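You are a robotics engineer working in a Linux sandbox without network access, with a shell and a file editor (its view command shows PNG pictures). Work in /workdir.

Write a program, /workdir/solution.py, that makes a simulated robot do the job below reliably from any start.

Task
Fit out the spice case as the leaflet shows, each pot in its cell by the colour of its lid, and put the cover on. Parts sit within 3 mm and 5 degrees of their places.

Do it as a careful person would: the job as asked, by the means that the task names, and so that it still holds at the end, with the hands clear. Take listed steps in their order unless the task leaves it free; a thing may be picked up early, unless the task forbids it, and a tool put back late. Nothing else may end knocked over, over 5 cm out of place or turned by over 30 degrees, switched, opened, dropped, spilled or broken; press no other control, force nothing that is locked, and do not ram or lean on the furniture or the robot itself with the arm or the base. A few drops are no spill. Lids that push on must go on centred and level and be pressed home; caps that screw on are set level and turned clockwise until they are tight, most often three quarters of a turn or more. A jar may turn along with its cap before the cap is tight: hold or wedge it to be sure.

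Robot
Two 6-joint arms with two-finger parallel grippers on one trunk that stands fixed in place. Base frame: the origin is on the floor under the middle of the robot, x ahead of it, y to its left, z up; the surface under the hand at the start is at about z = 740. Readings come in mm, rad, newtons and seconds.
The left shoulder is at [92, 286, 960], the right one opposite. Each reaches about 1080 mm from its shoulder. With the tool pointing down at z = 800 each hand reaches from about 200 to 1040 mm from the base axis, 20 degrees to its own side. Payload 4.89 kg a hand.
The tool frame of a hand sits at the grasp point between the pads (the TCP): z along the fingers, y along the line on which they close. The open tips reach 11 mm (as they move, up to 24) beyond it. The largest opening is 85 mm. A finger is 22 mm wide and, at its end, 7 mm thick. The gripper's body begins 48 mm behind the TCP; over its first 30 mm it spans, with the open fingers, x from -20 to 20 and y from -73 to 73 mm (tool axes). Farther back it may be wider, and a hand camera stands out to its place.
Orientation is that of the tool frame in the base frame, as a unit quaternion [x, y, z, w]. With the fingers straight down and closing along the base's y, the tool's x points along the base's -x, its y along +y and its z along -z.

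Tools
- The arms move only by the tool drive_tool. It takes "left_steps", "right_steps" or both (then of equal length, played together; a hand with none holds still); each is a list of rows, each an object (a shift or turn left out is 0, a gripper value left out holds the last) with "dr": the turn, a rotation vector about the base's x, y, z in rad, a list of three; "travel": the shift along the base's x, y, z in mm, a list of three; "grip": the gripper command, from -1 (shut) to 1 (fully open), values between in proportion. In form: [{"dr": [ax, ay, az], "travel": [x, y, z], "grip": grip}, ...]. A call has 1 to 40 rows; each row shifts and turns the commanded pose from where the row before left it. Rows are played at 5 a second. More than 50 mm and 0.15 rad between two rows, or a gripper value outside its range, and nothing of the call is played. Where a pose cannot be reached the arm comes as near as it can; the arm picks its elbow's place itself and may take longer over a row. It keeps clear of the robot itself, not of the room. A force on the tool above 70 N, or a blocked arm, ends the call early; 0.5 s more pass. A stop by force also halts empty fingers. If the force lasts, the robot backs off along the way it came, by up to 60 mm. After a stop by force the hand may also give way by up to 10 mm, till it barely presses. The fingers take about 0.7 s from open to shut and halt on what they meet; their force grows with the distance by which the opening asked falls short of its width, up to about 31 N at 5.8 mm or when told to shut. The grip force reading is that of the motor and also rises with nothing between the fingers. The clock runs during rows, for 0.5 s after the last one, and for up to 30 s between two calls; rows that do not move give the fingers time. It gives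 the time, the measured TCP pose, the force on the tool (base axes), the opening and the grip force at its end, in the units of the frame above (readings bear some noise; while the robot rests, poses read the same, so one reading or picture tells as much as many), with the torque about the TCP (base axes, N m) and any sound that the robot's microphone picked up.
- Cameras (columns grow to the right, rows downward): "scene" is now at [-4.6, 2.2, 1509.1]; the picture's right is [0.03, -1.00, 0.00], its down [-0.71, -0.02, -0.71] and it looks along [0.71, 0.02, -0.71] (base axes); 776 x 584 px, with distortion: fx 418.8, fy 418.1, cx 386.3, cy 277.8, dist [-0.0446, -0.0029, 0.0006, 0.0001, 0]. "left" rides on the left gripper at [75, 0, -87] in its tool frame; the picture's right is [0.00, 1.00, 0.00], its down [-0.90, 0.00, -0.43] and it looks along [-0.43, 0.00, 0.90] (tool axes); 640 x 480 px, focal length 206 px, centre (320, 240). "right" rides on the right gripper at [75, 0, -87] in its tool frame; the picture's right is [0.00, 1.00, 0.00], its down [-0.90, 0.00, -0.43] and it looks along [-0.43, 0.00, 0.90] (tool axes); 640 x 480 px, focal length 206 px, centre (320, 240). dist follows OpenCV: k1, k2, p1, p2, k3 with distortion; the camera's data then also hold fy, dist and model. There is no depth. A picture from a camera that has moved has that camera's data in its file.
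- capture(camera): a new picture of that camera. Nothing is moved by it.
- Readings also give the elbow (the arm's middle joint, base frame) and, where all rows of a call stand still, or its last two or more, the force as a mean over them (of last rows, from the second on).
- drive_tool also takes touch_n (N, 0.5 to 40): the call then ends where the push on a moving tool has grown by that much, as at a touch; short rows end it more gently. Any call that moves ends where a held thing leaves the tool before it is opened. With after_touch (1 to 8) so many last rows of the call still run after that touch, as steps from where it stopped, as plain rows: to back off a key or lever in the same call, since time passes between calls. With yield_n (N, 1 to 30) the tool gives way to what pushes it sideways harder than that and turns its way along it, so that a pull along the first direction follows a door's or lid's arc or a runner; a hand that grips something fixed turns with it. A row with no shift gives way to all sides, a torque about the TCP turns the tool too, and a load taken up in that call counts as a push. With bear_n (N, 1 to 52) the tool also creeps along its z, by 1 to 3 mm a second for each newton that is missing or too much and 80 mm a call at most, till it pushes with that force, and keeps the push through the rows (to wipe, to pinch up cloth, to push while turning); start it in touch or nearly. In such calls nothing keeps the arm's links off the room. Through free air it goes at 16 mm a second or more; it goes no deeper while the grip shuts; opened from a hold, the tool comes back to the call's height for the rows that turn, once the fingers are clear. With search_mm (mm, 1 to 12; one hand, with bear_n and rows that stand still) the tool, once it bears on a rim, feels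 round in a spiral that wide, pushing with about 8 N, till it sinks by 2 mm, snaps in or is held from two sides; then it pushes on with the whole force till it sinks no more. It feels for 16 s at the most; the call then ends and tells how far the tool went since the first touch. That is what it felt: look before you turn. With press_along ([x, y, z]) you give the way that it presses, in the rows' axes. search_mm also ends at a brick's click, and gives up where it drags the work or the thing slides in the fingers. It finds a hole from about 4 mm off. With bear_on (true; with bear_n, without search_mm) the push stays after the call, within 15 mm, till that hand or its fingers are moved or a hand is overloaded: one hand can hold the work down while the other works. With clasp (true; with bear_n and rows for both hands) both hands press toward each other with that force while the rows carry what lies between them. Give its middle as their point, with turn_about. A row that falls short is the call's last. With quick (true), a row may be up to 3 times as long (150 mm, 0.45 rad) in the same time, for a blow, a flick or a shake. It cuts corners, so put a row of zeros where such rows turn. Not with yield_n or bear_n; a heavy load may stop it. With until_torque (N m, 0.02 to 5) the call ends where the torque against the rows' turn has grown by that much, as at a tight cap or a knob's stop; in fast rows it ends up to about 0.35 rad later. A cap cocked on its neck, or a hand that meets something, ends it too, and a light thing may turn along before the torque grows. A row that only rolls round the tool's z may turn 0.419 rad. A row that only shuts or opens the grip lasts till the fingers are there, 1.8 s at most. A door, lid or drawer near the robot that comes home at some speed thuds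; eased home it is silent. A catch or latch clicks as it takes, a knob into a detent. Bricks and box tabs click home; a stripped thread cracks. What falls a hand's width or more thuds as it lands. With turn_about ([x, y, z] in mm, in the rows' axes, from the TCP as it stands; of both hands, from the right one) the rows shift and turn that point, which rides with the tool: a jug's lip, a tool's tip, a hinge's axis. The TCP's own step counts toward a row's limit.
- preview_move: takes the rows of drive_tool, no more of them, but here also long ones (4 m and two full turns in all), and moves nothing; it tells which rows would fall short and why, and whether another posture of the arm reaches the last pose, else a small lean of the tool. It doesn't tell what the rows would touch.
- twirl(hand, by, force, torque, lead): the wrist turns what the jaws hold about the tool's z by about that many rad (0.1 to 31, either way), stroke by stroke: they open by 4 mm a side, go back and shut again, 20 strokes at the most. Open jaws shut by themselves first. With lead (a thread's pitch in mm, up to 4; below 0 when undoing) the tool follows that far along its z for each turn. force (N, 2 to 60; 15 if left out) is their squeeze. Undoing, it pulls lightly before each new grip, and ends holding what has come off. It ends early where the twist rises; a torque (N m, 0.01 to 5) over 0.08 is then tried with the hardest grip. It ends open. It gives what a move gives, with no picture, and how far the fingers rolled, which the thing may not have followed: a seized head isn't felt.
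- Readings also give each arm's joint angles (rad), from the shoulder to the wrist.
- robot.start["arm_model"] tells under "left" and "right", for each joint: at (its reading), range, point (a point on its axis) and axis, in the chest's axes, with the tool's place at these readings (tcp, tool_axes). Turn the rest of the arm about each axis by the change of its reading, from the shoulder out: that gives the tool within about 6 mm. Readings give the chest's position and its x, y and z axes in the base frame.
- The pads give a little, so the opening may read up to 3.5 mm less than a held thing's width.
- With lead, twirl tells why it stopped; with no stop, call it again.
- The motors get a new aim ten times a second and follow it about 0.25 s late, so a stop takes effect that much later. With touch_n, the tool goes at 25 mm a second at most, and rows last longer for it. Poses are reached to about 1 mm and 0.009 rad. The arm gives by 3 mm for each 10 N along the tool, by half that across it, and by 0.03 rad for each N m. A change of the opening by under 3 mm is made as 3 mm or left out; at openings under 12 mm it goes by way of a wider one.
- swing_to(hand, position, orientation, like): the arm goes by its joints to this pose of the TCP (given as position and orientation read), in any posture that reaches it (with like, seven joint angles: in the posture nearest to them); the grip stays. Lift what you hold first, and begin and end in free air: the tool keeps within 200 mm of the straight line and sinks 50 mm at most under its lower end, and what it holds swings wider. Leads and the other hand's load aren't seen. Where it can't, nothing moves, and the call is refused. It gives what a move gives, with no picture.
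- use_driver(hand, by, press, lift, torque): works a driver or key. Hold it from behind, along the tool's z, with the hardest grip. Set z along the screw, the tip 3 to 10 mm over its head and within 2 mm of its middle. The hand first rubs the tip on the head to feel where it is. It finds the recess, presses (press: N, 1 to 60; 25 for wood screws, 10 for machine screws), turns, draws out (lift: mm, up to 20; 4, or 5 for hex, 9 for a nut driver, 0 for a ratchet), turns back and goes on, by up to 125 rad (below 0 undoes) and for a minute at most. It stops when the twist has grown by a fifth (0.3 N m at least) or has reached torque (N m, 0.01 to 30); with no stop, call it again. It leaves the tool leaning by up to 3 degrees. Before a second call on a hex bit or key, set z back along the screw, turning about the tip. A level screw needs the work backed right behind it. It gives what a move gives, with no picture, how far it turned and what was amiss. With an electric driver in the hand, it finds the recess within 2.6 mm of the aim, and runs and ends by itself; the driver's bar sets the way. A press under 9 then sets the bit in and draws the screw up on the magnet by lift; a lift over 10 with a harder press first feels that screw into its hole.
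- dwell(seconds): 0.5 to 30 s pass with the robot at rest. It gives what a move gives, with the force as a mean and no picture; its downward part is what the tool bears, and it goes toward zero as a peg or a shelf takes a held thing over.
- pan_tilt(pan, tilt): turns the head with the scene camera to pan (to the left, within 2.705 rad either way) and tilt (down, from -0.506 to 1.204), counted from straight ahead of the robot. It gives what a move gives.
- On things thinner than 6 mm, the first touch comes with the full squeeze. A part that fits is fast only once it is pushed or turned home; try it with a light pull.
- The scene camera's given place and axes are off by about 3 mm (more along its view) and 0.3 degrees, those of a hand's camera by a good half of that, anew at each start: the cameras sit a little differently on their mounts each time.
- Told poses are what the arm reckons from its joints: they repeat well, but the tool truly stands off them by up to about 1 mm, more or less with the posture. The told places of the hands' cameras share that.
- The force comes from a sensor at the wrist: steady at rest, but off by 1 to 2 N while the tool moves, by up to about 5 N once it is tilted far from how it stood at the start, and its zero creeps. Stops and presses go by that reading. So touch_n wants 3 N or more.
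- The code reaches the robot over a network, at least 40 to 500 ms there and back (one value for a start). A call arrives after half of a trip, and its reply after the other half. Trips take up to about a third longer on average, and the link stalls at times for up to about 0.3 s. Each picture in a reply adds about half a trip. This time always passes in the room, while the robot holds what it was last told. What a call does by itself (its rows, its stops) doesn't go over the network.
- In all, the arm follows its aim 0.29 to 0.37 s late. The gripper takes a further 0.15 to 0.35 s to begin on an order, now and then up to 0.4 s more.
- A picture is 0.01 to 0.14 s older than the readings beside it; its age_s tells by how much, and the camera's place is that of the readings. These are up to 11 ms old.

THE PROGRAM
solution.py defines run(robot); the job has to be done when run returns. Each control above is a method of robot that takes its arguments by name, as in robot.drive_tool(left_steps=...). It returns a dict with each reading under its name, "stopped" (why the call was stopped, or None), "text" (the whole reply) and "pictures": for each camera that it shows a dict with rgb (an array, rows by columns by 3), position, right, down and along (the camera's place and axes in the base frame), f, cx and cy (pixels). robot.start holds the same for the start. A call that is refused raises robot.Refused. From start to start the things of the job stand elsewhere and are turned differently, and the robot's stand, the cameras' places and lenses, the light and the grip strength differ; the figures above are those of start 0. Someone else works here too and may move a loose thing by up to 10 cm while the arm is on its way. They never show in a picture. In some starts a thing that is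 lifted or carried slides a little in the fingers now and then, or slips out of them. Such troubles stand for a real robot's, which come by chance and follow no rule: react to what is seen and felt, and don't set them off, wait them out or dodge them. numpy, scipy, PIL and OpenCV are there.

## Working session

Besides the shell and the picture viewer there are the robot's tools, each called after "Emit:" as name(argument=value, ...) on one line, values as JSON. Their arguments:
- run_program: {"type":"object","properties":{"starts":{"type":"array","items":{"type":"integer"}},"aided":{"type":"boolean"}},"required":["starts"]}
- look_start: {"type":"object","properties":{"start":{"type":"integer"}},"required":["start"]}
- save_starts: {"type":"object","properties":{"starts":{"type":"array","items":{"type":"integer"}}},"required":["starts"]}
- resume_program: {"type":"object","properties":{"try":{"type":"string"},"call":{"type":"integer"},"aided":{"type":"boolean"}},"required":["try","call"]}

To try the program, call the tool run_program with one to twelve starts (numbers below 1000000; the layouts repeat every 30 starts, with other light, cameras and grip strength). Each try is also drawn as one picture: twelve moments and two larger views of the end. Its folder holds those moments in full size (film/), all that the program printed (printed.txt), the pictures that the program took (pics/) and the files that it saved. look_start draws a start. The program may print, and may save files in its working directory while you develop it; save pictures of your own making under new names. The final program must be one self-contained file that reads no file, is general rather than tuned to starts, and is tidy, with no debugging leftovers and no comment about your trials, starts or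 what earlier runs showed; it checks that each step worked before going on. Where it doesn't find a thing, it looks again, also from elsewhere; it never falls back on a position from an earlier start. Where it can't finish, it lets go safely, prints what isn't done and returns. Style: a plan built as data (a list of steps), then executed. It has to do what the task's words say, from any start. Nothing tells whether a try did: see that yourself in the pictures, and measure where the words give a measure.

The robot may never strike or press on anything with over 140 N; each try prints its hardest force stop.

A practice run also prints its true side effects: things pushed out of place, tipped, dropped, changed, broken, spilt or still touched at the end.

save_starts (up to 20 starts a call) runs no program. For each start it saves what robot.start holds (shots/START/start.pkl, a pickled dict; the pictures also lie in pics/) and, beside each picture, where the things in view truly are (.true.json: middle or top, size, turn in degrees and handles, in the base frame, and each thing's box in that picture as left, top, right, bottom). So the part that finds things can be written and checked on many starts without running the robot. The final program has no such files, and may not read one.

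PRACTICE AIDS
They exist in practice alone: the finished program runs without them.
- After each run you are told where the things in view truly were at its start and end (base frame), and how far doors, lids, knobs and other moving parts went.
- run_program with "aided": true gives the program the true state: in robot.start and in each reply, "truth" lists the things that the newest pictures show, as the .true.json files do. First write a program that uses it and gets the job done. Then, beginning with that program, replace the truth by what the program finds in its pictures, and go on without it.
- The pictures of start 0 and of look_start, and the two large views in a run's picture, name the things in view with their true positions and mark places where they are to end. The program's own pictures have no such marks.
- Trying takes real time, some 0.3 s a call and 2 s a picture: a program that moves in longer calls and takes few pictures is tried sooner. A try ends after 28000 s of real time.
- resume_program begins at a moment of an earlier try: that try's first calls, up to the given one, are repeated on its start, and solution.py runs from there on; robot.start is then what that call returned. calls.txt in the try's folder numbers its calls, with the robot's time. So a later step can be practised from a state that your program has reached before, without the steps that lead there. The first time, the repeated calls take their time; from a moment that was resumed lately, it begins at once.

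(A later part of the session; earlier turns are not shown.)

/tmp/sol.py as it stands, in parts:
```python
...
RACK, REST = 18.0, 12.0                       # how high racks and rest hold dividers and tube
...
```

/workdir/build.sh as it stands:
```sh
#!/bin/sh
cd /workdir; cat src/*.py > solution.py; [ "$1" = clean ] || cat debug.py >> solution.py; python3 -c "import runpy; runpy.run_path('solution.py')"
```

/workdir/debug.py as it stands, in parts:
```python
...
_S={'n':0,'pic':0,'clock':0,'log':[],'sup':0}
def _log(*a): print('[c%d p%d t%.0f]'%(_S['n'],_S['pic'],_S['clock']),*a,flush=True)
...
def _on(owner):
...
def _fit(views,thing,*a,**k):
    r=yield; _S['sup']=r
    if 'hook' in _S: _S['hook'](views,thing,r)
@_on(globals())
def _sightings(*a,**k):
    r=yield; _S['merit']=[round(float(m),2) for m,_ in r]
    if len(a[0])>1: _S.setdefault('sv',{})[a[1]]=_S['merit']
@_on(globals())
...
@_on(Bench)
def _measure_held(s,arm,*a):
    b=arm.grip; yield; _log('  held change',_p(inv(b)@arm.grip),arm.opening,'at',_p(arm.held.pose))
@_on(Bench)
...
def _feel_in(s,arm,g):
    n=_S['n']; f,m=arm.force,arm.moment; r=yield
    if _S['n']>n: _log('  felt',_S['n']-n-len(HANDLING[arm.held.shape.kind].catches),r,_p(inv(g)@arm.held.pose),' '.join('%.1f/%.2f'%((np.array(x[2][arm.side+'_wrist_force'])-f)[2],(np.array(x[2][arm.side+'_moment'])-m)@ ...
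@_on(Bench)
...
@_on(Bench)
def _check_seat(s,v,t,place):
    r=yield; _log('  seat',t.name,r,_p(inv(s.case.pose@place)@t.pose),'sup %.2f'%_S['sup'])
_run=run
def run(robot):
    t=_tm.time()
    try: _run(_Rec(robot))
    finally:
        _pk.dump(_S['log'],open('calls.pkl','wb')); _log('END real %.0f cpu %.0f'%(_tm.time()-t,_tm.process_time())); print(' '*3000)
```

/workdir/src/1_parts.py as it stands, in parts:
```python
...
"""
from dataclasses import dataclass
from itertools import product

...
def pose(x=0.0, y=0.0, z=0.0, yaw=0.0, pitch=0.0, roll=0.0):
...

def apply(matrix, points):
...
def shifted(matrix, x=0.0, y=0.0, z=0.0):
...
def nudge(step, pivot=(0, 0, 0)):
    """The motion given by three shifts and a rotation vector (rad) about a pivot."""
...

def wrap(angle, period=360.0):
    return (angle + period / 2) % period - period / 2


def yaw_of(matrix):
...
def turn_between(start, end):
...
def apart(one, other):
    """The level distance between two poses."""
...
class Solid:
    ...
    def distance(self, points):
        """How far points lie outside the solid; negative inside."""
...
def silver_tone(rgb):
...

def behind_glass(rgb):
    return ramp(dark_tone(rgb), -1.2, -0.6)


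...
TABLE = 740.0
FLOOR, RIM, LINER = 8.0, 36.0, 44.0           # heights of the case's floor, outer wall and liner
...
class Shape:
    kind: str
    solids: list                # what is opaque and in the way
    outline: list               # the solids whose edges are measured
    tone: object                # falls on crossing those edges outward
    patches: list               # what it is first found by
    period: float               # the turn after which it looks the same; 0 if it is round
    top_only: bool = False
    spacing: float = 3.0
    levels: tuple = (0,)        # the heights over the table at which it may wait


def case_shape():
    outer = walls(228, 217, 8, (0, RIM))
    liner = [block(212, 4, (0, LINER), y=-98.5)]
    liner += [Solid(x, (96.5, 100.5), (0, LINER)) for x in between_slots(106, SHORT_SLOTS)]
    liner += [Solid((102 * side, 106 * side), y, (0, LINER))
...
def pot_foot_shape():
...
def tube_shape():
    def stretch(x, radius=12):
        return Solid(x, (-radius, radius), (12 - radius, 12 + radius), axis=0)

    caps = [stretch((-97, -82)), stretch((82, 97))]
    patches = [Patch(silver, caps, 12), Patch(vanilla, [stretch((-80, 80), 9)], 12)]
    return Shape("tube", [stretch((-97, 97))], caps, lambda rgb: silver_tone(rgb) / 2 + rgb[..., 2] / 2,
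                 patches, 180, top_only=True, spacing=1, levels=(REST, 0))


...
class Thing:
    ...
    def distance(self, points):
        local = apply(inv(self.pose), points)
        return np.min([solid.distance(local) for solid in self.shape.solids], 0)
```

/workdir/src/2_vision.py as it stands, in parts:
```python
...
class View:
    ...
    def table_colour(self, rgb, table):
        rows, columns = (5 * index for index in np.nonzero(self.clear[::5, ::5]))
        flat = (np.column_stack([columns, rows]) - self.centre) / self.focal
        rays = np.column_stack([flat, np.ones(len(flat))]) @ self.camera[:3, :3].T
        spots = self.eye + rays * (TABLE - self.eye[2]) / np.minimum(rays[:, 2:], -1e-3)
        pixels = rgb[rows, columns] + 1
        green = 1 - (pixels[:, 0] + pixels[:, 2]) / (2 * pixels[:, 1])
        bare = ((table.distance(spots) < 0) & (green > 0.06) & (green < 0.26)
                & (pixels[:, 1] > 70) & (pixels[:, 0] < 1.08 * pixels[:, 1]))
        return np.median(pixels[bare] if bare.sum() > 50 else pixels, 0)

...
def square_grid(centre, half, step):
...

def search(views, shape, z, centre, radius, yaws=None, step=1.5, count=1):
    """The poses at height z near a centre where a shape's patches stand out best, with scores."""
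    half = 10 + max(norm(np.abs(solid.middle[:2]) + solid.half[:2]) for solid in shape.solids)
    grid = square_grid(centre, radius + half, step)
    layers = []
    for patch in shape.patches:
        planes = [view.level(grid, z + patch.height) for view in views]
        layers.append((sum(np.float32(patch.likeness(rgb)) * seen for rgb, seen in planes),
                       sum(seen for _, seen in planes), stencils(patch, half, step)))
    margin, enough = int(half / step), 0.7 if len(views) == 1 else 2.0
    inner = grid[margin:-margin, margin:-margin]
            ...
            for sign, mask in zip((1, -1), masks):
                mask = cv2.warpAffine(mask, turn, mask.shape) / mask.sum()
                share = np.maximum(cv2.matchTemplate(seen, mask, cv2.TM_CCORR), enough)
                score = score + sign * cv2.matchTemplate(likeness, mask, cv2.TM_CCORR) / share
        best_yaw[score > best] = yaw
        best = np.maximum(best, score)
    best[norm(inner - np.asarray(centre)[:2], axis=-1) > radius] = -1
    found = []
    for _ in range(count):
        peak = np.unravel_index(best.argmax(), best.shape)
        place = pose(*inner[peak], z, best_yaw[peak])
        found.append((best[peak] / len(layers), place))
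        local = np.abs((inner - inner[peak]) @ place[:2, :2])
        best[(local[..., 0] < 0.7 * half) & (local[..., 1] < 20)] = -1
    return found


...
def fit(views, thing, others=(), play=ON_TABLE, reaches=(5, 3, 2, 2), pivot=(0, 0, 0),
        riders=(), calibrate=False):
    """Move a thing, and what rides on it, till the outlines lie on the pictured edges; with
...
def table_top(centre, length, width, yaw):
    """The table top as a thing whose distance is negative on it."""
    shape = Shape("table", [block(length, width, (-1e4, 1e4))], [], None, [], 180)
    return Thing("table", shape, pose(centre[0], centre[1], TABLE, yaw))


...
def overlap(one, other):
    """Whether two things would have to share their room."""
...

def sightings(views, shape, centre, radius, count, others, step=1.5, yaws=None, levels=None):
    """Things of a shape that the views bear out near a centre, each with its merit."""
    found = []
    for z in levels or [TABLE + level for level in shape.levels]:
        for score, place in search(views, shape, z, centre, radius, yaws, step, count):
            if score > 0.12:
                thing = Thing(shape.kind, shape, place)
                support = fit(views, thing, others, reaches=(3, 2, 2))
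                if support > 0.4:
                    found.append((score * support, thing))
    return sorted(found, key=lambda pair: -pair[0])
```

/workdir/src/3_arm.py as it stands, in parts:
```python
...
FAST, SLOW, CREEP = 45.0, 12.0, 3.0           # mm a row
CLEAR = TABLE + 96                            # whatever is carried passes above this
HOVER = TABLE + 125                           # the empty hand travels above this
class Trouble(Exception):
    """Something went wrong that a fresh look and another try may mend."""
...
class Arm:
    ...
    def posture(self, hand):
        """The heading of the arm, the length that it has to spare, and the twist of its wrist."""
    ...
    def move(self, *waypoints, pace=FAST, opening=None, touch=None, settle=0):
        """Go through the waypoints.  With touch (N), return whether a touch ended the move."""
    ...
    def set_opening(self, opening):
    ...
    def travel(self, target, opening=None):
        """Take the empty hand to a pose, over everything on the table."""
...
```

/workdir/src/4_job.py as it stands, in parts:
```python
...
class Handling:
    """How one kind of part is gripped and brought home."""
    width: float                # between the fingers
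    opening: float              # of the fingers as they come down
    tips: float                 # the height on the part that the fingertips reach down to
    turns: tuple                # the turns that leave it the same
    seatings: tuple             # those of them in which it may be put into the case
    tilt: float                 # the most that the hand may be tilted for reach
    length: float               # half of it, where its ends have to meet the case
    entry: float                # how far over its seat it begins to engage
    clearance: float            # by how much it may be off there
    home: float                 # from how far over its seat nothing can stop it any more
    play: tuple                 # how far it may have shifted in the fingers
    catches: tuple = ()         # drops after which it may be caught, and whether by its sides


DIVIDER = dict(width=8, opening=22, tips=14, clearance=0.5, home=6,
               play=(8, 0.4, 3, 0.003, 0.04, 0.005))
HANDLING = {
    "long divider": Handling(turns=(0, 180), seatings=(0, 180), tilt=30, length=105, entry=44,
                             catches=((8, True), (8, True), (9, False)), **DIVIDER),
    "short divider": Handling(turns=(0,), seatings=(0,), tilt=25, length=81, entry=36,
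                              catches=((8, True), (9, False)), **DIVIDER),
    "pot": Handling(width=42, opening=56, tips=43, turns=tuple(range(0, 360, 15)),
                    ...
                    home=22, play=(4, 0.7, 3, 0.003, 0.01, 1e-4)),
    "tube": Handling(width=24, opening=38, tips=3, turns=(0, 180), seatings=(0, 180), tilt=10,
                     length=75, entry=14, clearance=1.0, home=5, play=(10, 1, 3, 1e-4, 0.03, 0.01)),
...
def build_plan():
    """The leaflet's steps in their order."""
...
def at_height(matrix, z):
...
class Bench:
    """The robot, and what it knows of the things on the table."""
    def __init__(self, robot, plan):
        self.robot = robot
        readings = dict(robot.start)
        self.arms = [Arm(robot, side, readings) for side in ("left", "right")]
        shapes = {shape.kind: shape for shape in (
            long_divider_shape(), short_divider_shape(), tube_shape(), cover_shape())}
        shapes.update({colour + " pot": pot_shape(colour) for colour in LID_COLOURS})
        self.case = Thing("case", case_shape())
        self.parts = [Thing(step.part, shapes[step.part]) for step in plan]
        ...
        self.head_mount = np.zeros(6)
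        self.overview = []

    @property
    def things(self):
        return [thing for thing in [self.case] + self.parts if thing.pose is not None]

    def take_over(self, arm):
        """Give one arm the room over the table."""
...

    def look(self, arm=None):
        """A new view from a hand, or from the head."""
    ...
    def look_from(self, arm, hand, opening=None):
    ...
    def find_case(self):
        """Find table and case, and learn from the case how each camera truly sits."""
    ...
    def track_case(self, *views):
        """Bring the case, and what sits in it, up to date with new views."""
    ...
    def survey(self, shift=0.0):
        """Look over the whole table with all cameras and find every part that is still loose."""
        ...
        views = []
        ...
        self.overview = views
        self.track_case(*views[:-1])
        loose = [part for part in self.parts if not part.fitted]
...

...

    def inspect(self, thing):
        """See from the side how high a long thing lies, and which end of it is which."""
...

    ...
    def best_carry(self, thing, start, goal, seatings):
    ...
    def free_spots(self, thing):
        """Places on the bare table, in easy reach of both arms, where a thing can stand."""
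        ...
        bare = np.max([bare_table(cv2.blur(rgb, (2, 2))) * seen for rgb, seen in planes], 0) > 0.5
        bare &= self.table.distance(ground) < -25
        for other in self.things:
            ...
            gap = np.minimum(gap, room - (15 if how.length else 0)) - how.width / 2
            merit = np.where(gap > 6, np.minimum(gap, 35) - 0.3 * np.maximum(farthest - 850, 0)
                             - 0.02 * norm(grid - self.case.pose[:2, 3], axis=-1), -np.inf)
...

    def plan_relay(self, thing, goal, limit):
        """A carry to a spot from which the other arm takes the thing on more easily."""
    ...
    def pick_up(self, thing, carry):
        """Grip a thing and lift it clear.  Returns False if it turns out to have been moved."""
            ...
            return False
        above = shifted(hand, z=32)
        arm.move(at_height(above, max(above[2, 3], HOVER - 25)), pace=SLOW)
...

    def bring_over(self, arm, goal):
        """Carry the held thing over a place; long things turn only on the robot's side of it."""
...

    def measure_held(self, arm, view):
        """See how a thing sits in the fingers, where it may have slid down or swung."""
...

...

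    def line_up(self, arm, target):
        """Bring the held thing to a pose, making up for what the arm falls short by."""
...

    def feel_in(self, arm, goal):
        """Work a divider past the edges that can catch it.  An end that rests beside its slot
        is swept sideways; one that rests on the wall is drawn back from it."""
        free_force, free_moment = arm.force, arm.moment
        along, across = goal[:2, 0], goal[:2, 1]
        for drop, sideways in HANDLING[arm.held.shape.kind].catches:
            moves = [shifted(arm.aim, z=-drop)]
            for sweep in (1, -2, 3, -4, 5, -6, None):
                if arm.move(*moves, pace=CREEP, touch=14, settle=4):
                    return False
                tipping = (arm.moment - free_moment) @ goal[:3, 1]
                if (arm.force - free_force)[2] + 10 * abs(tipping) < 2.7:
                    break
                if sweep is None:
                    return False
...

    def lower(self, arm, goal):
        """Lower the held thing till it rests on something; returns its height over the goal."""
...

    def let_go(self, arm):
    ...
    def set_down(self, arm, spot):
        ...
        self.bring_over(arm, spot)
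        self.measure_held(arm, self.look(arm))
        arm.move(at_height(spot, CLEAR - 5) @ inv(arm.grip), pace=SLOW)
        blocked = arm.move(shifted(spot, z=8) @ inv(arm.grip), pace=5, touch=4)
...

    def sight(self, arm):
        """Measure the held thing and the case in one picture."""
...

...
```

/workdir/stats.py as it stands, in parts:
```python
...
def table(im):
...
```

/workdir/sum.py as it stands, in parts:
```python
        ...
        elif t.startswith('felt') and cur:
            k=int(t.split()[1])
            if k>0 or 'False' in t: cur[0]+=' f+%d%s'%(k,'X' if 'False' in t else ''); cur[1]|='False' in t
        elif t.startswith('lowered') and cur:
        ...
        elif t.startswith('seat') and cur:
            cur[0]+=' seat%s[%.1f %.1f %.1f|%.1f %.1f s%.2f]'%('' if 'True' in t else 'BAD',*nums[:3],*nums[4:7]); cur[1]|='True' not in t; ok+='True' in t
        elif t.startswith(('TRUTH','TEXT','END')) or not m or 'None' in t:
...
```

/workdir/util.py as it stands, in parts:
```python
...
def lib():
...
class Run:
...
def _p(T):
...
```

```bash
cd /workdir && python3 - <<'E'
def sub(p,pairs):
    s=open(p).read()
    for a,b in pairs:
        assert s.count(a)==1,(p,a[:60],s.count(a))
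        s=s.replace(a,b)
    open(p,'w').write(s)
def between(p,a,b,new):
    s=open(p).read(); i=s.index(a); j=s.index(b,i) if b else len(s)
    open(p,'w').write(s[:i]+new+s[j:])
open('ed.py','w').write('''def sub(p,pairs):
    s=open(p).read()
    for a,b in pairs:
        assert s.count(a)==1,(p,a[:60],s.count(a))
        s=s.replace(a,b)
    open(p,'w').write(s)
def between(p,a,b,new):
    s=open(p).read(); i=s.index(a); j=s.index(b,i) if b else len(s)
    open(p,'w').write(s[:i]+new+s[j:])
P,V,A,J='src/1_parts.py','src/2_vision.py','src/3_arm.py','src/4_job.py'
''')
P,V,A,J='src/1_parts.py','src/2_vision.py','src/3_arm.py','src/4_job.py'
sub(P,[("caps = [stretch((-97, -82)), stretch((82, 97))]","caps = [stretch((-95.5, -79.5)), stretch((79.5, 95.5))]"),
("[stretch((-80, 80), 9)]","[stretch((-78, 78), 10)]"),("[stretch((-97, 97))], caps, lambda rgb: silver_tone(rgb) / 2 + rgb[..., 2] / 2,\n                 patches, 180, top_only","[stretch((-95.5, 95.5))], caps, cap_tone, patches, 180,\n                 top_only"),
("def behind_glass(rgb):","def cap_tone(rgb):\n    return (silver_tone(rgb) + rgb[..., 2]) / 2\n\n\ndef behind_glass(rgb):"),
("""at which it may wait
""","""at which it may wait

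    @property
    def extent(self):
        \"\"\"Half its length and half its width.\"\"\"
        return np.max([np.abs(solid.middle) + solid.half for solid in self.solids], 0)[:2]
""")])
sub(V,[("yaws=None, step=1.5, count=1):","yaws=None, step=1.5, count=1, others=()):"),
("half = 10 + max(norm(np.abs(solid.middle[:2]) + solid.half[:2]) for solid in shape.solids)","half = 10 + norm(shape.extent)"),
("""    for _ in range(count):
        peak = np.unravel_index(best.argmax(), best.shape)
        place = pose(*inner[peak], z, best_yaw[peak])
        found.append((best[peak] / len(layers), place))
""","""    while len(found) < count and best.max() > -1:
        peak = np.unravel_index(best.argmax(), best.shape)
        place = pose(*inner[peak], z, best_yaw[peak])
        if not any(other.covers(place[:3, 3], 10) for other in others):
            found.append((best[peak] / len(layers), place))
"""),
("count, others, step=1.5, yaws=None, levels=None):","count, others, step, reach, yaws=None, levels=None):"),
("yaws, step, count):\n            if score","yaws, step, count, others):\n            if score"),
("reaches=(3, 2, 2))","reaches=(reach, 3, 2, 2))")])
sub(P,[("""        return np.min([solid.distance(local) for solid in self.shape.solids], 0)
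""","""        return np.min([solid.distance(local) for solid in self.shape.solids], 0)

    def covers(self, points, margin=0.0):
        \"\"\"Whether points lie within its ground plan.\"\"\"
        local = np.abs(apply(inv(self.pose), points))[..., :2]
        return (local < self.shape.extent + margin).all(-1)
""")])
sub(J,[("""    catches: tuple = ()         # drops after which it may be caught, and whether by its sides
""","""    ledge: tuple = ()           # where on the case it can rest without going in
    catches: tuple = ()         # heights over its seat at which it may catch, and if by its sides

    @property
    def pivot(self):
        return 0, 0, self.tips + 12
"""),
("catches=((8, True), (8, True), (9, False)), **DIVIDER)","ledge=(0, 21), catches=((44, True), (36, True), (28, False)), **DIVIDER)"),
("catches=((8, True), (9, False)), **DIVIDER)","ledge=(26, 4), catches=((36, True), (28, False), (18, False)), **DIVIDER)"),
("opening=38, tips=3,","opening=36, tips=7,"),
])
between(J,"        self.track_case(*views[:-1])","    def inspect(self",'''        if not self.track_case(*views[:-1]):
            raise Trouble("the case is not where it was")
        loose = [part for part in self.parts if not part.fitted]
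        for part in loose:
            part.pose, part.inspected = None, False
        for least in (0.25, 0.12, 0):
            missing, found = [part.shape for part in loose if part.pose is None], []
            for shape in dict.fromkeys(missing):
                count = 2 * missing.count(shape) + 1
                found += sightings(views, shape, (x, y), 680, count, self.things, step=3, reach=3)
            for merit, seen in sorted(found, key=lambda pair: -pair[0]):
                part = next((p for p in loose if p.shape is seen.shape and p.pose is None), None)
                if part and merit > least and self.has_room(seen, self.things):
                    part.pose = seen.pose

    def has_room(self, thing, others):
        return self.table.covers(thing.pose[:3, 3]) and not any(overlap(thing, o) for o in others)

    def confirm(self, views, thing):
        """Measure a loose thing in close views; look round it if it is no longer there."""
        shape, others = thing.shape, [other for other in self.things if other is not thing]
        near = yaw_of(thing.pose) + np.arange(-6, 7, 1.5) if shape.period else None
        levels = sorted(np.add(TABLE, shape.levels), key=lambda z: abs(z - thing.pose[2, 3]))
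        for radius, count, step, yaws in ((12 * len(views), len(views), 1, near), (140, 4, 2, None)):
            for merit, seen in sightings(views, shape, thing.pose[:2, 3], radius, count, others,
                                         step, 8, yaws, levels[:len(views)]):
                if merit > 0.16 and self.has_room(seen, others):
                    turn = yaw_of(seen.pose) - yaw_of(thing.pose)
                    thing.pose = seen.pose @ pose(yaw=wrap(turn, shape.period or 1e-6) - turn)
                    return
        thing.pose = None
        raise Trouble(f"the {thing.name} is not where it was")

''')
between(J,"        bare &= self.table.distance(ground) < -25","            merit = np.where(gap > 6",'''        bare &= self.table.covers(ground, -25)
        for other in self.things:
            bare &= ~other.covers(ground, 3)
        room = step * cv2.distanceTransform(np.uint8(bare), cv2.DIST_L2, 5)
        farthest = np.max([norm(grid - arm.shoulder[:2], axis=-1) for arm in self.arms], 0)
        extent, spots = thing.shape.extent, []
        for yaw in range(0, 180, 15) if how.length else (0,):
            ground_plan = np.abs(square_grid((0, 0), norm(extent), step) @ pose(yaw=yaw)[:2, :2])
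            gap = cv2.erode(room, np.uint8((ground_plan <= extent).all(-1)))
            gap = np.minimum(gap, room - 20)
''')
between(J,"        above = shifted(hand, z=32)","    def bring_over",'''        self.grasp(arm, thing, hand)
        off = (inv(thing.pose) @ arm.hand - carry.pick)[:3, 3]
        arm.hold(thing, arm.hand @ inv(shifted(carry.hold, x=off[0], z=off[2])))
        return True

    def grasp(self, arm, thing, hand):
        """Come down to a pose and shut the fingers on a thing."""
        how, above = HANDLING[thing.shape.kind], shifted(hand, z=32)
        arm.move(at_height(above, max(above[2, 3], HOVER - 25)), pace=SLOW)
        if arm.move(hand, pace=5, touch=5):
            raise Trouble(f"the fingers met something on their way down to the {thing.name}")
        arm.set_opening(0)
        if abs(arm.opening - how.width) > 3.6:
            arm.set_opening(max(how.opening, arm.opening + 8))
            raise Trouble(f"the fingers did not get hold of the {thing.name}")

''')
between(J,"    def measure_held","    def line_up",'''    def measure_held(self, arm, view, squared=False):
        """See how a thing sits in the fingers; unless just squared, it may have slid or swung."""
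        thing, how = arm.held, HANDLING[arm.held.shape.kind]
        taken = arm.hand @ arm.first_grip

        def attempt(start, play, doubt):
            thing.pose = start
            foot = [Thing("foot", pot_foot_shape(), start)] if thing.shape.kind == "pot" else []
            support = fit([view], thing, (), play, (12, 6, 3, 2, 2), how.pivot, foot)
            return support - doubt - 0.15 * (thing.pose[2, 3] > taken[2, 3] + 2.5), thing.pose

        ranking = [attempt(taken, np.multiply(how.play, (1, 1, 0.1, 1, 0.1, 1)), 0)]
        if not squared and ranking[0][0] < 0.9:
            for slide, swing in product((0, 5, 10, 15, 20), (0, -0.12, 0.12)):
                start = swung(shifted(taken, z=-slide), swing, how.pivot)
                ranking.append(attempt(start, how.play, 0.1 + 0.3 * abs(swing)))
        support, place = max(ranking, key=lambda pair: pair[0])
        if support > 0.35:
            arm.grip = inv(arm.hand) @ place
        thing.pose = arm.hand @ arm.grip
        if support <= 0.35:
            raise Trouble(f"the {thing.name} does not sit in the fingers as it should")

    def measure_swing(self, arm):
        """By how much the held thing has swung in the fingers since it was last measured."""
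        held = arm.held
        probe = Thing(held.name, held.shape, held.pose)
        fit([self.look(arm)], probe, (), (1e-4, 0.3, 1e-4, 1e-4, 0.1, 0.003), (6, 3, 2),
            HANDLING[held.shape.kind].pivot)
        return np.degrees(turn_between(held.pose, probe.pose) @ held.pose[:3, 1])

    def allow_for_slide(self, arm, top):
        """A held thing that touches down higher than the top beneath it has slid by that much."""
        if arm.held.pose[2, 3] > top + 2.5:
            arm.hold(arm.held, at_height(arm.held.pose, top))

    def square_up(self, arm, ledge):
        """Press a divider on top of the case, so that it sits level and at a known height."""
        thing = arm.held
        arm.move(at_height(ledge, CLEAR - 20) @ inv(arm.grip), pace=SLOW)
        if not arm.move(shifted(ledge, z=-9) @ inv(arm.grip), pace=CREEP, touch=9):
            raise Trouble(f"the {thing.name} did not meet the case")
        level = swung(thing.pose, np.arcsin(thing.pose[2, 0]), HANDLING[thing.shape.kind].pivot)
        arm.hold(thing, at_height(level, ledge[2, 3]))
        arm.move(shifted(ledge, z=16) @ inv(arm.grip), pace=SLOW, settle=1)

''')
between(J,"    def feel_in","    def lower",'''    def feel_in(self, arm, goal):
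        """Lower a divider a little past each edge that can catch it.  A caught end pushes back
        or swings up.  Returns that end (1 or -1; 0 for none) and whether its side was caught."""
        free_force, free_moment = arm.force, arm.moment
        for height, sideways in HANDLING[arm.held.shape.kind].catches:
            drop = arm.held.pose[2, 3] - (goal[2, 3] + height - 5)
            stopped = arm.move(shifted(arm.aim, z=-drop), pace=CREEP, touch=14, settle=4)
            tipping = (arm.moment - free_moment) @ goal[:3, 1]
            swing = self.measure_swing(arm)
            if stopped or (arm.force - free_force)[2] + 10 * abs(tipping) > 3 or abs(swing) > 1.3:
                return (1 if 10 * tipping + swing < 0 else -1), sideways
        return 0, False

''')
between(J,"    def sight(self",None,'''    def sight(self, arm, squared=False):
        """Measure the held thing and the case in one picture; tells if the case has kept still."""
        view, before = self.look(arm), self.case.pose
        self.measure_held(arm, view, squared)
        if not self.track_case(view):
            raise Trouble("the case is not where it was")
        return apart(before, self.case.pose) < 6

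    def come_down(self, arm, place):
        """Bring the held thing to just over its place, both measured anew; returns that place."""
        how = HANDLING[arm.held.shape.kind]
        for _ in range(5):
            self.bring_over(arm, self.case.pose @ place)
            if not self.sight(arm):
                continue
            goal = self.case.pose @ place
            if how.ledge:
                self.square_up(arm, self.case.pose @ pose(*how.ledge, LINER, yaw_of(place)))
            else:
                arm.move(at_height(goal, CLEAR - 10) @ inv(arm.grip), pace=SLOW)
            if arm.move(shifted(goal, z=how.entry + 8) @ inv(arm.grip), pace=5, touch=4):
                self.allow_for_slide(arm, goal[2, 3] + how.entry)
            elif self.sight(arm, squared=bool(how.ledge)):
                return self.case.pose @ place
        raise Trouble(f"the {arm.held.name} does not come down to its place")

    def slot_in(self, arm, place):
        """Work a divider into its slots, aiming each new try away from what caught the last."""
        how = HANDLING[arm.held.shape.kind]
        along, aside = 0.0, {-1: 0.0, 1: 0.0}
        sidesteps = {end: cycle((0.7, -0.7, 1.4, -1.4, 0)) for end in aside}
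        for _ in range(9):
            goal = self.come_down(arm, place)
            twist = np.degrees((aside[1] - aside[-1]) / (2 * how.length))
            self.line_up(arm, goal @ pose(along, (aside[1] + aside[-1]) / 2, how.entry + 3, twist))
            end, sideways = self.feel_in(arm, goal)
            if sideways:
                aside[end] = next(sidesteps[end])
            elif end:
                along -= 0.6 * end
            elif self.lower(arm, goal) < 2:
                return
        raise Trouble(f"the {arm.held.name} does not go home")

    def set_in(self, arm, place):
        """Set the held thing into its place, trying a little to each side if it catches."""
        thing, how = arm.held, HANDLING[arm.held.shape.kind]
        for shift in (0, 0), (0, 0), (0, 1), (0, -1), (1, 0), (-1, 0):
            goal = self.come_down(arm, place)
            self.line_up(arm, goal @ pose(*1.5 * how.clearance * np.array(shift), how.entry + 3))
            if self.lower(arm, goal) < 2:
                return
            self.allow_for_slide(arm, goal[2, 3] + how.entry)
            self.sight(arm)
            if thing.pose[2, 3] - goal[2, 3] < how.home:
                return
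        raise Trouble(f"the {thing.name} does not go home")

    def check_seat(self, arm, thing, place):
        """Whether a thing is seen in its place in the case, from here or from another side."""
        over = pose(*arm.aim[:3, 3], arm.posture(arm.aim)[0])
        for turn in (None, 0, 90, -90):
            view = self.look(arm) if turn is None else self.look_from(arm, over @ pose(yaw=turn), 85)
            self.track_case(view)
            goal = thing.pose = self.case.pose @ place
            support = fit([view], thing, self.things, play=(3, 3, 1.5, 0.01, 0.02, 0.02))
            seen, thing.pose = thing.pose, goal
            if (support > 0.4 and norm((seen - goal)[:3, 3]) < 3
                    and norm(turn_between(goal, seen)) < np.radians(5)):
                return True
        return False

    def put_in(self, arm, place):
        """Bring the held thing home and let go; take it again if it is not seen to sit there."""
        thing = arm.held
        insert = self.slot_in if HANDLING[thing.shape.kind].catches else self.set_in
        for last in (False, True):
            insert(arm, place)
            hand = arm.aim
            self.let_go(arm)
            thing.fitted = True
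            if self.check_seat(arm, thing, place):
                return
            if last:
                print(f"The {thing.name} was felt to go home, but no picture bears that out.")
                return
            arm.travel(at_height(hand, arm.aim[2, 3]), HANDLING[thing.shape.kind].width + 9)
            self.grasp(arm, thing, hand)
            arm.hold(thing, thing.pose)

    def free_hands(self):
        """Set down whatever is still held, and take both hands out of the way."""
        for arm in self.arms:
            for spot in self.free_spots(arm.held)[:6] if arm.held else ():
                turns = HANDLING[arm.held.shape.kind].turns + (180,)
                spot = min((spot @ pose(yaw=turn) for turn in turns),
                           key=lambda place: abs(arm.posture(place @ inv(arm.grip))[2]))
                with suppress(Trouble):
                    self.set_down(arm, spot)
                if not arm.held:
                    break
            if arm.held:
                raise Trouble(f"there is no room to set the {arm.held.name} down")
        self.take_over(None)

    def carry_out(self, step):
        """Do one step of the plan, and see that it is done."""
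        for _ in range(8):
            goal = self.case.pose @ step.place
            if any(part.fitted and part.name == step.part and apart(part.pose, goal) < 9
                   for part in self.parts):
                return
            loose = [part for part in self.things if part.name == step.part and not part.fitted]
            if not loose:
                raise Trouble(f"no {step.part} is in sight")
            thing = min(loose, key=lambda part: (part.pose[2, 3] > TABLE + 10, part.pose[0, 3]))
            how = HANDLING[thing.shape.kind]
            if len(thing.shape.levels) > 1 and not thing.inspected:
                self.inspect(thing)
            carry = self.best_carry(thing, thing.pose, goal, how.seatings)
            awkward = not carry or carry.cost > 0.7 * how.tilt + 4
            relay = awkward and self.plan_relay(thing, goal, carry.cost - 4 if carry else np.inf)
            if relay:
                carry, spot = relay
                if self.pick_up(thing, carry):
                    self.set_down(carry.arm, spot @ pose(yaw=carry.seating))
            elif not carry:
                raise Trouble(f"no arm can bring the {thing.name} to its place")
            elif self.pick_up(thing, carry):
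                self.put_in(carry.arm, step.place @ pose(yaw=carry.seating))
        raise Trouble(f"the {step.part} does not stay where it is seen")

    def see_through(self, step):
        """Carry a step out; after any trouble look over the table anew, each time from elsewhere."""
        for shift in (0, 60, -50, 120, 30, -90, 90):
            try:
                if shift or not self.overview:
                    self.free_hands()
                    if not self.overview:
                        self.find_case()
                    self.survey(shift)
                self.carry_out(step)
                return True
            except Trouble as trouble:
                print(f"Trouble with the {step.part}: {trouble}.")
        return False


def run(robot):
    plan = build_plan()
    bench = Bench(robot, plan)
    undone = list(dropwhile(bench.see_through, plan))
    try:
        bench.free_hands()
    except Trouble as trouble:
        print(f"The hands are not clear: {trouble}.")
    if undone:
        print("Not done:", ", ".join(step.part for step in undone))
    else:
        print("The case is fitted out and covered.")
''')
sub(J,[("        self.measure_held(arm, self.look(arm))\n        arm.move(at_height(spot","        with suppress(Trouble):\n            self.measure_held(arm, self.look(arm))\n        arm.move(at_height(spot")])
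sub(P,[("from dataclasses import dataclass\nfrom itertools import product","from contextlib import suppress\nfrom dataclasses import dataclass\nfrom itertools import cycle, dropwhile, product"),
("def wrap(angle",'''def swung(matrix, angle, pivot):
    """A pose turned by an angle (rad) about its own y through a pivot."""
    return matrix @ nudge(np.array([0, 0, 0, 0, angle, 0]), pivot)


def wrap(angle''')])
sub(A,[("    @property\n    def opening",'''    def hold(self, thing, place):
        """Note that a thing is in the fingers, and where it is."""
        self.held, thing.pose, thing.fitted = thing, place, False
        self.first_grip = self.grip = inv(self.hand) @ place

    @property
    def opening''')])
sub(V,[("((table.distance(spots) < 0) &","(table.covers(spots) &"),
('''    """The table top as a thing whose distance is negative on it."""\n''',""),("(-1e4, 1e4)","(-20, 0)")])
sub('debug.py',[("""    if _S['n']>n: _log('  felt',_S['n']-n-len(HANDLING[arm.held.shape.kind].catches),r,""","""    if _S['n']>n: _log('  felt',(_S['n']-n)//2,r,_S.pop('sw',''),"""),
("for x in _S['log'][n+1:]))","for x in _S['log'][n+1::2]))"),
("""def _check_seat(s,v,t,place):
    r=yield; _log('  seat',t.name,r,_p(inv(s.case.pose@place)@t.pose),'sup %.2f'%_S['sup'])""","""def _check_seat(s,v,t,place):
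    n=_S['n']; r=yield; _log('  seat',t.name,r,_p(inv(s.case.pose@place)@_S['fitted']),'sup %.2f'%_S['sup'],'looks',(_S['n']-n+1)//2)
@_on(Bench)
def _measure_swing(s,arm):
    r=yield; _S['sw']=_S.get('sw','')+'<%+.1f>'%r
@_on(Bench)
def _square_up(s,arm,l):
    b=arm.grip; yield; _log('  squared',_p(inv(b)@arm.grip))"""),
("r=yield; _S['sup']=r\n","r=yield; _S['sup']=r; _S['fitted']=thing.pose\n"),
("def _measure_held(s,arm,*a):\n    b=arm.grip; yield; _log('  held change',_p(inv(b)@arm.grip),arm.opening,","def _measure_held(s,arm,*a):\n    b=arm.grip; L=[]; _S['hook']=lambda v,t,r: L.append(r); yield; del _S['hook']; _log('  held change',_p(inv(b)@arm.grip),'sup %.2f %.2f'%(L[0],max(L)),arm.opening,"),
("if len(a[0])>1: _S","if len(a[0])>4: _S")])
sub('sum.py',[("""            k=int(t.split()[1])
            if k>0 or 'False' in t: cur[0]+=' f+%d%s'%(k,'X' if 'False' in t else ''); cur[1]|='False' in t""","""            k,e=t.split()[1:3]
            if e!='(0,': cur[0]+=' catch%s%s'%(k,'-' if '-' in e else '+'); nl+=1; cur[1]|=nl>2"""),
("cur[1]|='True' not in t;","cur[1]|='True' not in t or 'looks 1' not in t;")])
E
./build.sh && python3 t12.py | head -1; cat > t10.py <<'E'
import util,sys,numpy as np,time,cv2
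from util import _p
S=util.lib(); inv=np.linalg.inv
for a in sys.argv[1:]:
    rn,last=a.rsplit(':',1); last=int(last)
    R=util.Run(rn); b,_,_=R.bench(S,last)
    V=[R.bench(S,c)[2] for c in [c for c in R.pic if c<=last][-7:]]; it=iter(V)
    b.look_from=lambda *a:next(it); b.look=b.look_from; b.take_over=lambda a:0
    t=time.time(); b.survey(); print(a,time.time()-t)
    for p in b.parts:
        if not p.fitted and (p.pose is None or p.shape.kind!='pot'): print(' ',p.name,_p(p.pose))
    t=time.time(); print([len(b.free_spots(b.parts[i])) for i in (0,7,-1)],time.time()-t)
E
python3 t10.py 11:5:227 11:5:35
```

```text
(0.461, 95.5, 79.5, 12, np.float32(0.82), '(445.46 -182.44 739.97 | 91.27 0.0 -0.0)')
11:5:227 23.033282041549683
  long divider (924.51 186.49 757.64 | 90.70 0.0 -0.0)
  short divider (723.76 -423.37 758.02 | 92.23 -0.0 -0.0)
  short divider (691.82 -424.61 757.96 | 92.26 0.0 -0.0)
  short divider (755.74 -422.41 758.03 | 92.21 -0.0 -0.0)
  tube (645.93 -85.92 751.41 | 97.51 -0.0 0.0)
  cover (899.96 -428.12 741.01 | 90.98 0.0 -0.0)
[24, 8, 0] 1.0737664699554443
11:5:35 22.474355697631836
  long divider (957.19 187.01 757.96 | 90.75 0.0 -0.0)
  long divider (989.31 187.29 757.32 | 90.69 -0.0 -0.0)
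  long divider (925.37 186.49 757.82 | 90.64 -0.0 -0.0)
  short divider (755.68 -422.35 757.87 | 92.20 0.0 -0.0)
  short divider (691.76 -424.66 757.66 | 92.29 0.0 -0.0)
  short divider (723.63 -423.50 757.86 | 92.16 -0.0 -0.0)
  tube (645.86 -86.23 751.33 | 97.53 -0.0 0.0)
  cover (899.88 -428.28 741.11 | 90.84 -0.0 0.0)
[24, 8, 0] 1.0354797840118408
```

```bash
cd /workdir && python3 - <<'E'
from ed import *
sub(J,[("        self.grasp(arm, thing, hand)\n        off =","        self.grasp(arm, thing, hand)\n        self.vacated = [thing.pose] if thing.pose[2, 3] < TABLE + RACK - 3 else []\n        off ="),
("for spot in self.free_spots(arm.held)[:6] if","for spot in self.vacated + self.free_spots(arm.held)[:6] if"),
("        self.overview = []\n","        self.overview = []                    # the views of the last survey\n        self.vacated = []                     # where the held thing could be put back\n")])
E
./build.sh
```

```text
(no output)
```

Emit:
run_program(starts=[3,8], aided=true)

```text
start 3: the program ran to its end; ended at 1566 s after 702 calls; force stops 0; side effects: none; picture: runs/012_start3/film.png
truly, at the start (base frame, mm): spice case middle [779.0, -140.0, 766.0], turned -100.0 degrees; long divider middle [855.0, 158.0, 776.0], turned -102.0 degrees; long divider middle [886.0, 151.0, 776.0], turned -102.0 degrees; long divider middle [917.0, 144.0, 776.0], turned -102.0 degrees; short divider middle [566.0, -410.0, 776.0], turned -93.0 degrees; short divider middle [598.0, -412.0, 776.0], turned -93.0 degrees; short divider middle [630.0, -414.0, 776.0], turned -93.0 degrees; paprika pot middle [788.0, 142.0, 773.0], turned -171.0 degrees; saffron pot middle [940.0, 339.0, 773.0], turned -129.0 degrees; turmeric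 pot middle [568.0, 147.0, 773.0], turned -91.0 degrees; cardamom pot middle [631.0, 337.0, 773.0], turned -170.0 degrees; fennel pot middle [605.0, 227.0, 773.0], turned 76.0 degrees; juniper pot middle [690.0, 78.0, 773.0], turned -102.0 degrees; sumac pot middle [680.0, 265.0, 773.0], turned -92.0 degrees; mace pot middle [763.0, 365.0, 773.0], turned -146.0 degrees; clove pot middle [598.0, 64.0, 773.0], turned -67.0 degrees
truly, at the end (base frame, mm): spice case middle [779.0, -140.0, 766.0], turned -100.0 degrees; long divider middle [826.0, -148.0, 766.0], turned 80.0 degrees; long divider middle [774.0, -138.0, 766.0], turned 80.0 degrees; long divider middle [722.0, -129.0, 766.0], turned 80.0 degrees; short divider middle [807.0, -91.0, 766.0], turned -10.0 degrees; short divider middle [798.0, -142.0, 766.0], turned -10.0 degrees; short divider middle [788.0, -195.0, 766.0], turned -10.0 degrees; paprika pot middle [866.0, -73.0, 781.0], turned -167.0 degrees; saffron pot middle [857.0, -126.0, 781.0], turned -145.0 degrees; turmeric pot middle [846.0, -177.0, 781.0], turned -101.0 degrees; cardamom pot middle [839.0, -230.0, 781.0], turned 164.0 degrees; fennel pot middle [814.0, -64.0, 781.0], turned 65.0 degrees; juniper pot middle [805.0, -116.0, 781.0], turned -98.0 degrees; sumac pot middle [795.0, -169.0, 781.0], turned -101.0 degrees; mace pot middle [689.0, 299.0, 761.0], turned -108.0 degrees; clove pot middle [598.0, 64.0, 773.0], turned -67.0 degrees

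start 8: the program ran to its end; ended at 2049 s after 958 calls; force stops 0; side effects: none; picture: runs/012_start8/film.png
truly, at the start (base frame, mm): spice case middle [823.0, -191.0, 766.0], turned 87.0 degrees; long divider middle [905.0, 121.0, 776.0], turned -69.0 degrees; long divider middle [935.0, 132.0, 776.0], turned -69.0 degrees; long divider middle [965.0, 144.0, 776.0], turned -69.0 degrees; short divider middle [641.0, -396.0, 776.0], turned -108.0 degrees; short divider middle [671.0, -406.0, 776.0], turned -108.0 degrees; short divider middle [702.0, -416.0, 776.0], turned -108.0 degrees; paprika pot middle [800.0, 169.0, 773.0], turned -139.0 degrees; saffron pot middle [824.0, 366.0, 773.0], turned -167.0 degrees; turmeric pot middle [616.0, 129.0, 773.0], turned -107.0 degrees; cardamom pot middle [625.0, 295.0, 773.0], turned 94.0 degrees; fennel pot middle [629.0, 196.0, 773.0], turned -92.0 degrees; juniper pot middle [788.0, 16.0, 773.0], turned 156.0 degrees; sumac pot middle [804.0, 298.0, 773.0], turned 168.0 degrees; mace pot middle [749.0, 410.0, 773.0], turned -86.0 degrees; clove pot middle [693.0, 91.0, 773.0], turned -176.0 degrees
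truly, at the end (base frame, mm): spice case middle [823.0, -191.0, 766.0], turned 87.0 degrees; long divider middle [776.0, -188.0, 766.0], turned -93.0 degrees; long divider middle [829.0, -191.0, 766.0], turned 87.0 degrees; long divider middle [882.0, -194.0, 766.0], turned 87.0 degrees; short divider middle [802.0, -243.0, 766.0], turned 177.0 degrees; short divider middle [805.0, -190.0, 766.0], turned 177.0 degrees; short divider middle [808.0, -137.0, 766.0], turned 177.0 degrees; paprika pot middle [746.0, -266.0, 781.0], turned -120.0 degrees; saffron pot middle [748.0, -214.0, 781.0], turned 130.0 degrees; turmeric pot middle [752.0, -159.0, 781.0], turned -94.0 degrees; cardamom pot middle [754.0, -107.0, 781.0], turned 46.0 degrees; fennel pot middle [799.0, -268.0, 781.0], turned -95.0 degrees; juniper pot middle [802.0, -216.0, 781.0], turned -177.0 degrees; sumac pot middle [804.0, -164.0, 781.0], turned 75.0 degrees; mace pot middle [807.0, -110.0, 781.0], turned -148.0 degrees; clove pot middle [852.0, -272.0, 781.0], turned -164.0 degrees
```

```bash
cd /workdir; python3 sum.py 12 | cut -c1-330
```

```text
== 012_start3
c110 long divider  L c122 held[0.6 -0.1 -2.7|-0.1 0.4] gap-0.0 seat[0.3 0.0 0.3|0.0 0.0 s0.96]
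c140 short divider  R catch1- catch2+ catch1- catch2- catch1- catch1- catch2- catch3+ catch2-
  c Trouble with the short divider: the short divider does not go home.  
c332 short divider  R catch3- catch2+ catch2- catch1- gap-0.1 seat[-0.4 0.4 0.3|0.3 -0.0 s1.00]
c470 orange pot  L
  c473 TRUTH saffron pot [983. 426. 773.] -120.0 tilt 0  
   .. MOVED L(tilt -5,0) relay c481 held[3.1 0.2 -1.6|-0.0 -1.2] gap-2.0 R gap0.4 seat[-0.8 0.4 2.2|-0.2 -0.0 s0.77]
c505 yellow pot  R c513 held[0.9 -0.1 -3.0|0.0 -0.3] gap-0.1 seat[-0.7 1.3 2.6|-0.3 -0.1 s0.78]
c523 green pot  L relay c532 held[2.5 -0.1 -1.2|-0.0 -1.3] gap-1.2 R gap0.5 seat[-0.2 -0.6 1.6|-0.1 -0.1 s0.73]
c587 purple pot  R(tilt -5,0)
  c595 TRUTH sumac pot [ 795. -169.  860.] -101.0 tilt 0  
   .. c595 held[0.2 -0.1 -8.7|0.0 -0.2] gap0.3 seat[-0.3 -0.3 1.6|-0.3 0.1 s0.82]
c603 pink pot  L relay
  c611 TEXT ['stopped in row 5 (left hand): the held thing left the tool; the commanded pose is now the measured one']  
  c Trouble with the pink pot: the pink pot slipped out of the fingers.  
  c614 TRUTH mace pot [689. 299. 761.] -108.0 tilt 90  
  c627 pink pot None []  
c627 pink pot 
  c Trouble with the pink pot: no pink pot is in sight.  
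  c642 pink pot None []  
c642 pink pot 
  c Trouble with the pink pot: no pink pot is in sight.  
  c657 pink pot None []  
c657 pink pot 
  c Trouble with the pink pot: no pink pot is in sight.  
  c672 pink pot None []  
c672 pink pot 
  c Trouble with the pink pot: no pink pot is in sight.  
  c687 pink pot None []  
c687 pink pot 
  c Trouble with the pink pot: no pink pot is in sight.  
  c702 pink pot None []  
c702 pink pot 
  c Trouble with the pink pot: no pink pot is in sight.  
  c Not done: pink pot, brown pot, black pot, grey pot, white pot, tube, cover  
  c702 END real 1468 cpu 181 seated 13 [c702 p208 t1566] EN
== 012_start8
c141 long divider 
  c Trouble with the long divider: the long divider is not where it was.  
c162 long divider  L(tilt -15,0) relay gap-0.5 R catch1- catch2- c216 held[-0.7 0.0 -0.2|-0.0 2.1] catch3+ c233 held[0.6 0.0 -0.0|-0.1 -2.8] catch3- c250 held[-0.8 0.1 -0.1|-0.1 2.4] gap-0.1 seat[-0.1 -0.1 0.3|0.3 0.0 s1.00]
c403 red pot  R(tilt -10,0)
  c Trouble with the red pot: the fingers did not get hold of the red pot.  
  c413 TRUTH paprika pot [843. 124. 773.] -133.0 tilt 0  
  c426 tube None []  
c474 yellow pot  R gap0.1 seat[0.4 -0.1 0.4|0.3 -0.2 s0.71]
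c562 pink pot  L(tilt -5,0) gap0.7 seatBAD[-0.5 1.5 3.3|-0.0 -0.1 s0.76] gap0.1 seatBAD[-0.6 1.2 3.0|0.0 -0.1 s0.77]
  c The pink pot was felt to go home, but no picture bears that out.  
c607 brown pot  R gap0.2 seat[0.4 0.2 0.8|-0.3 0.0 s0.53]
c660 grey pot  R gap0.5 seat[-0.9 0.5 1.7|-0.2 -0.0 s0.72]
c679 white pot  R gap0.9 seat[1.1 0.7 2.6|0.2 -0.0 s0.94]
c703 tube 
  c Trouble with the tube: no tube is in sight.  
  c719 tube None []  
c719 tube 
  c Trouble with the tube: no tube is in sight.  
c756 cover  R c764 case[-0.0 0.0|-0.0 s0.06]
  c Trouble with the cover: the case is not where it was.  
c787 cover  R c795 case[0.0 0.0|0.0 s0.09]
  c Trouble with the cover: the case is not where it was.  
c818 cover  R c826 case[0.0 0.0|-0.0 s0.10]
  c Trouble with the cover: the case is not where it was.  
c849 cover  R c857 case[0.0 -0.0|0.0 s0.09]
  c Trouble with the cover: the case is not where it was.  
c880 cover  R c888 case[0.0 -0.0|-0.0 s0.10]
  c Trouble with the cover: the case is not where it was.  
c911 cover  R c919 case[-0.0 0.0|-0.0 s0.09]
  c Trouble with the cover: the case is not where it was.  
c942 cover  R c950 case[-0.0 0.0|-0.0 s0.11]
  c Trouble with the cover: the case is not where it was.  
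   .. relay gap0.1
  c Not done: cover  
  c958 END real 1885 cpu 213 seated 18 [c958 p280 t2049] EN
```

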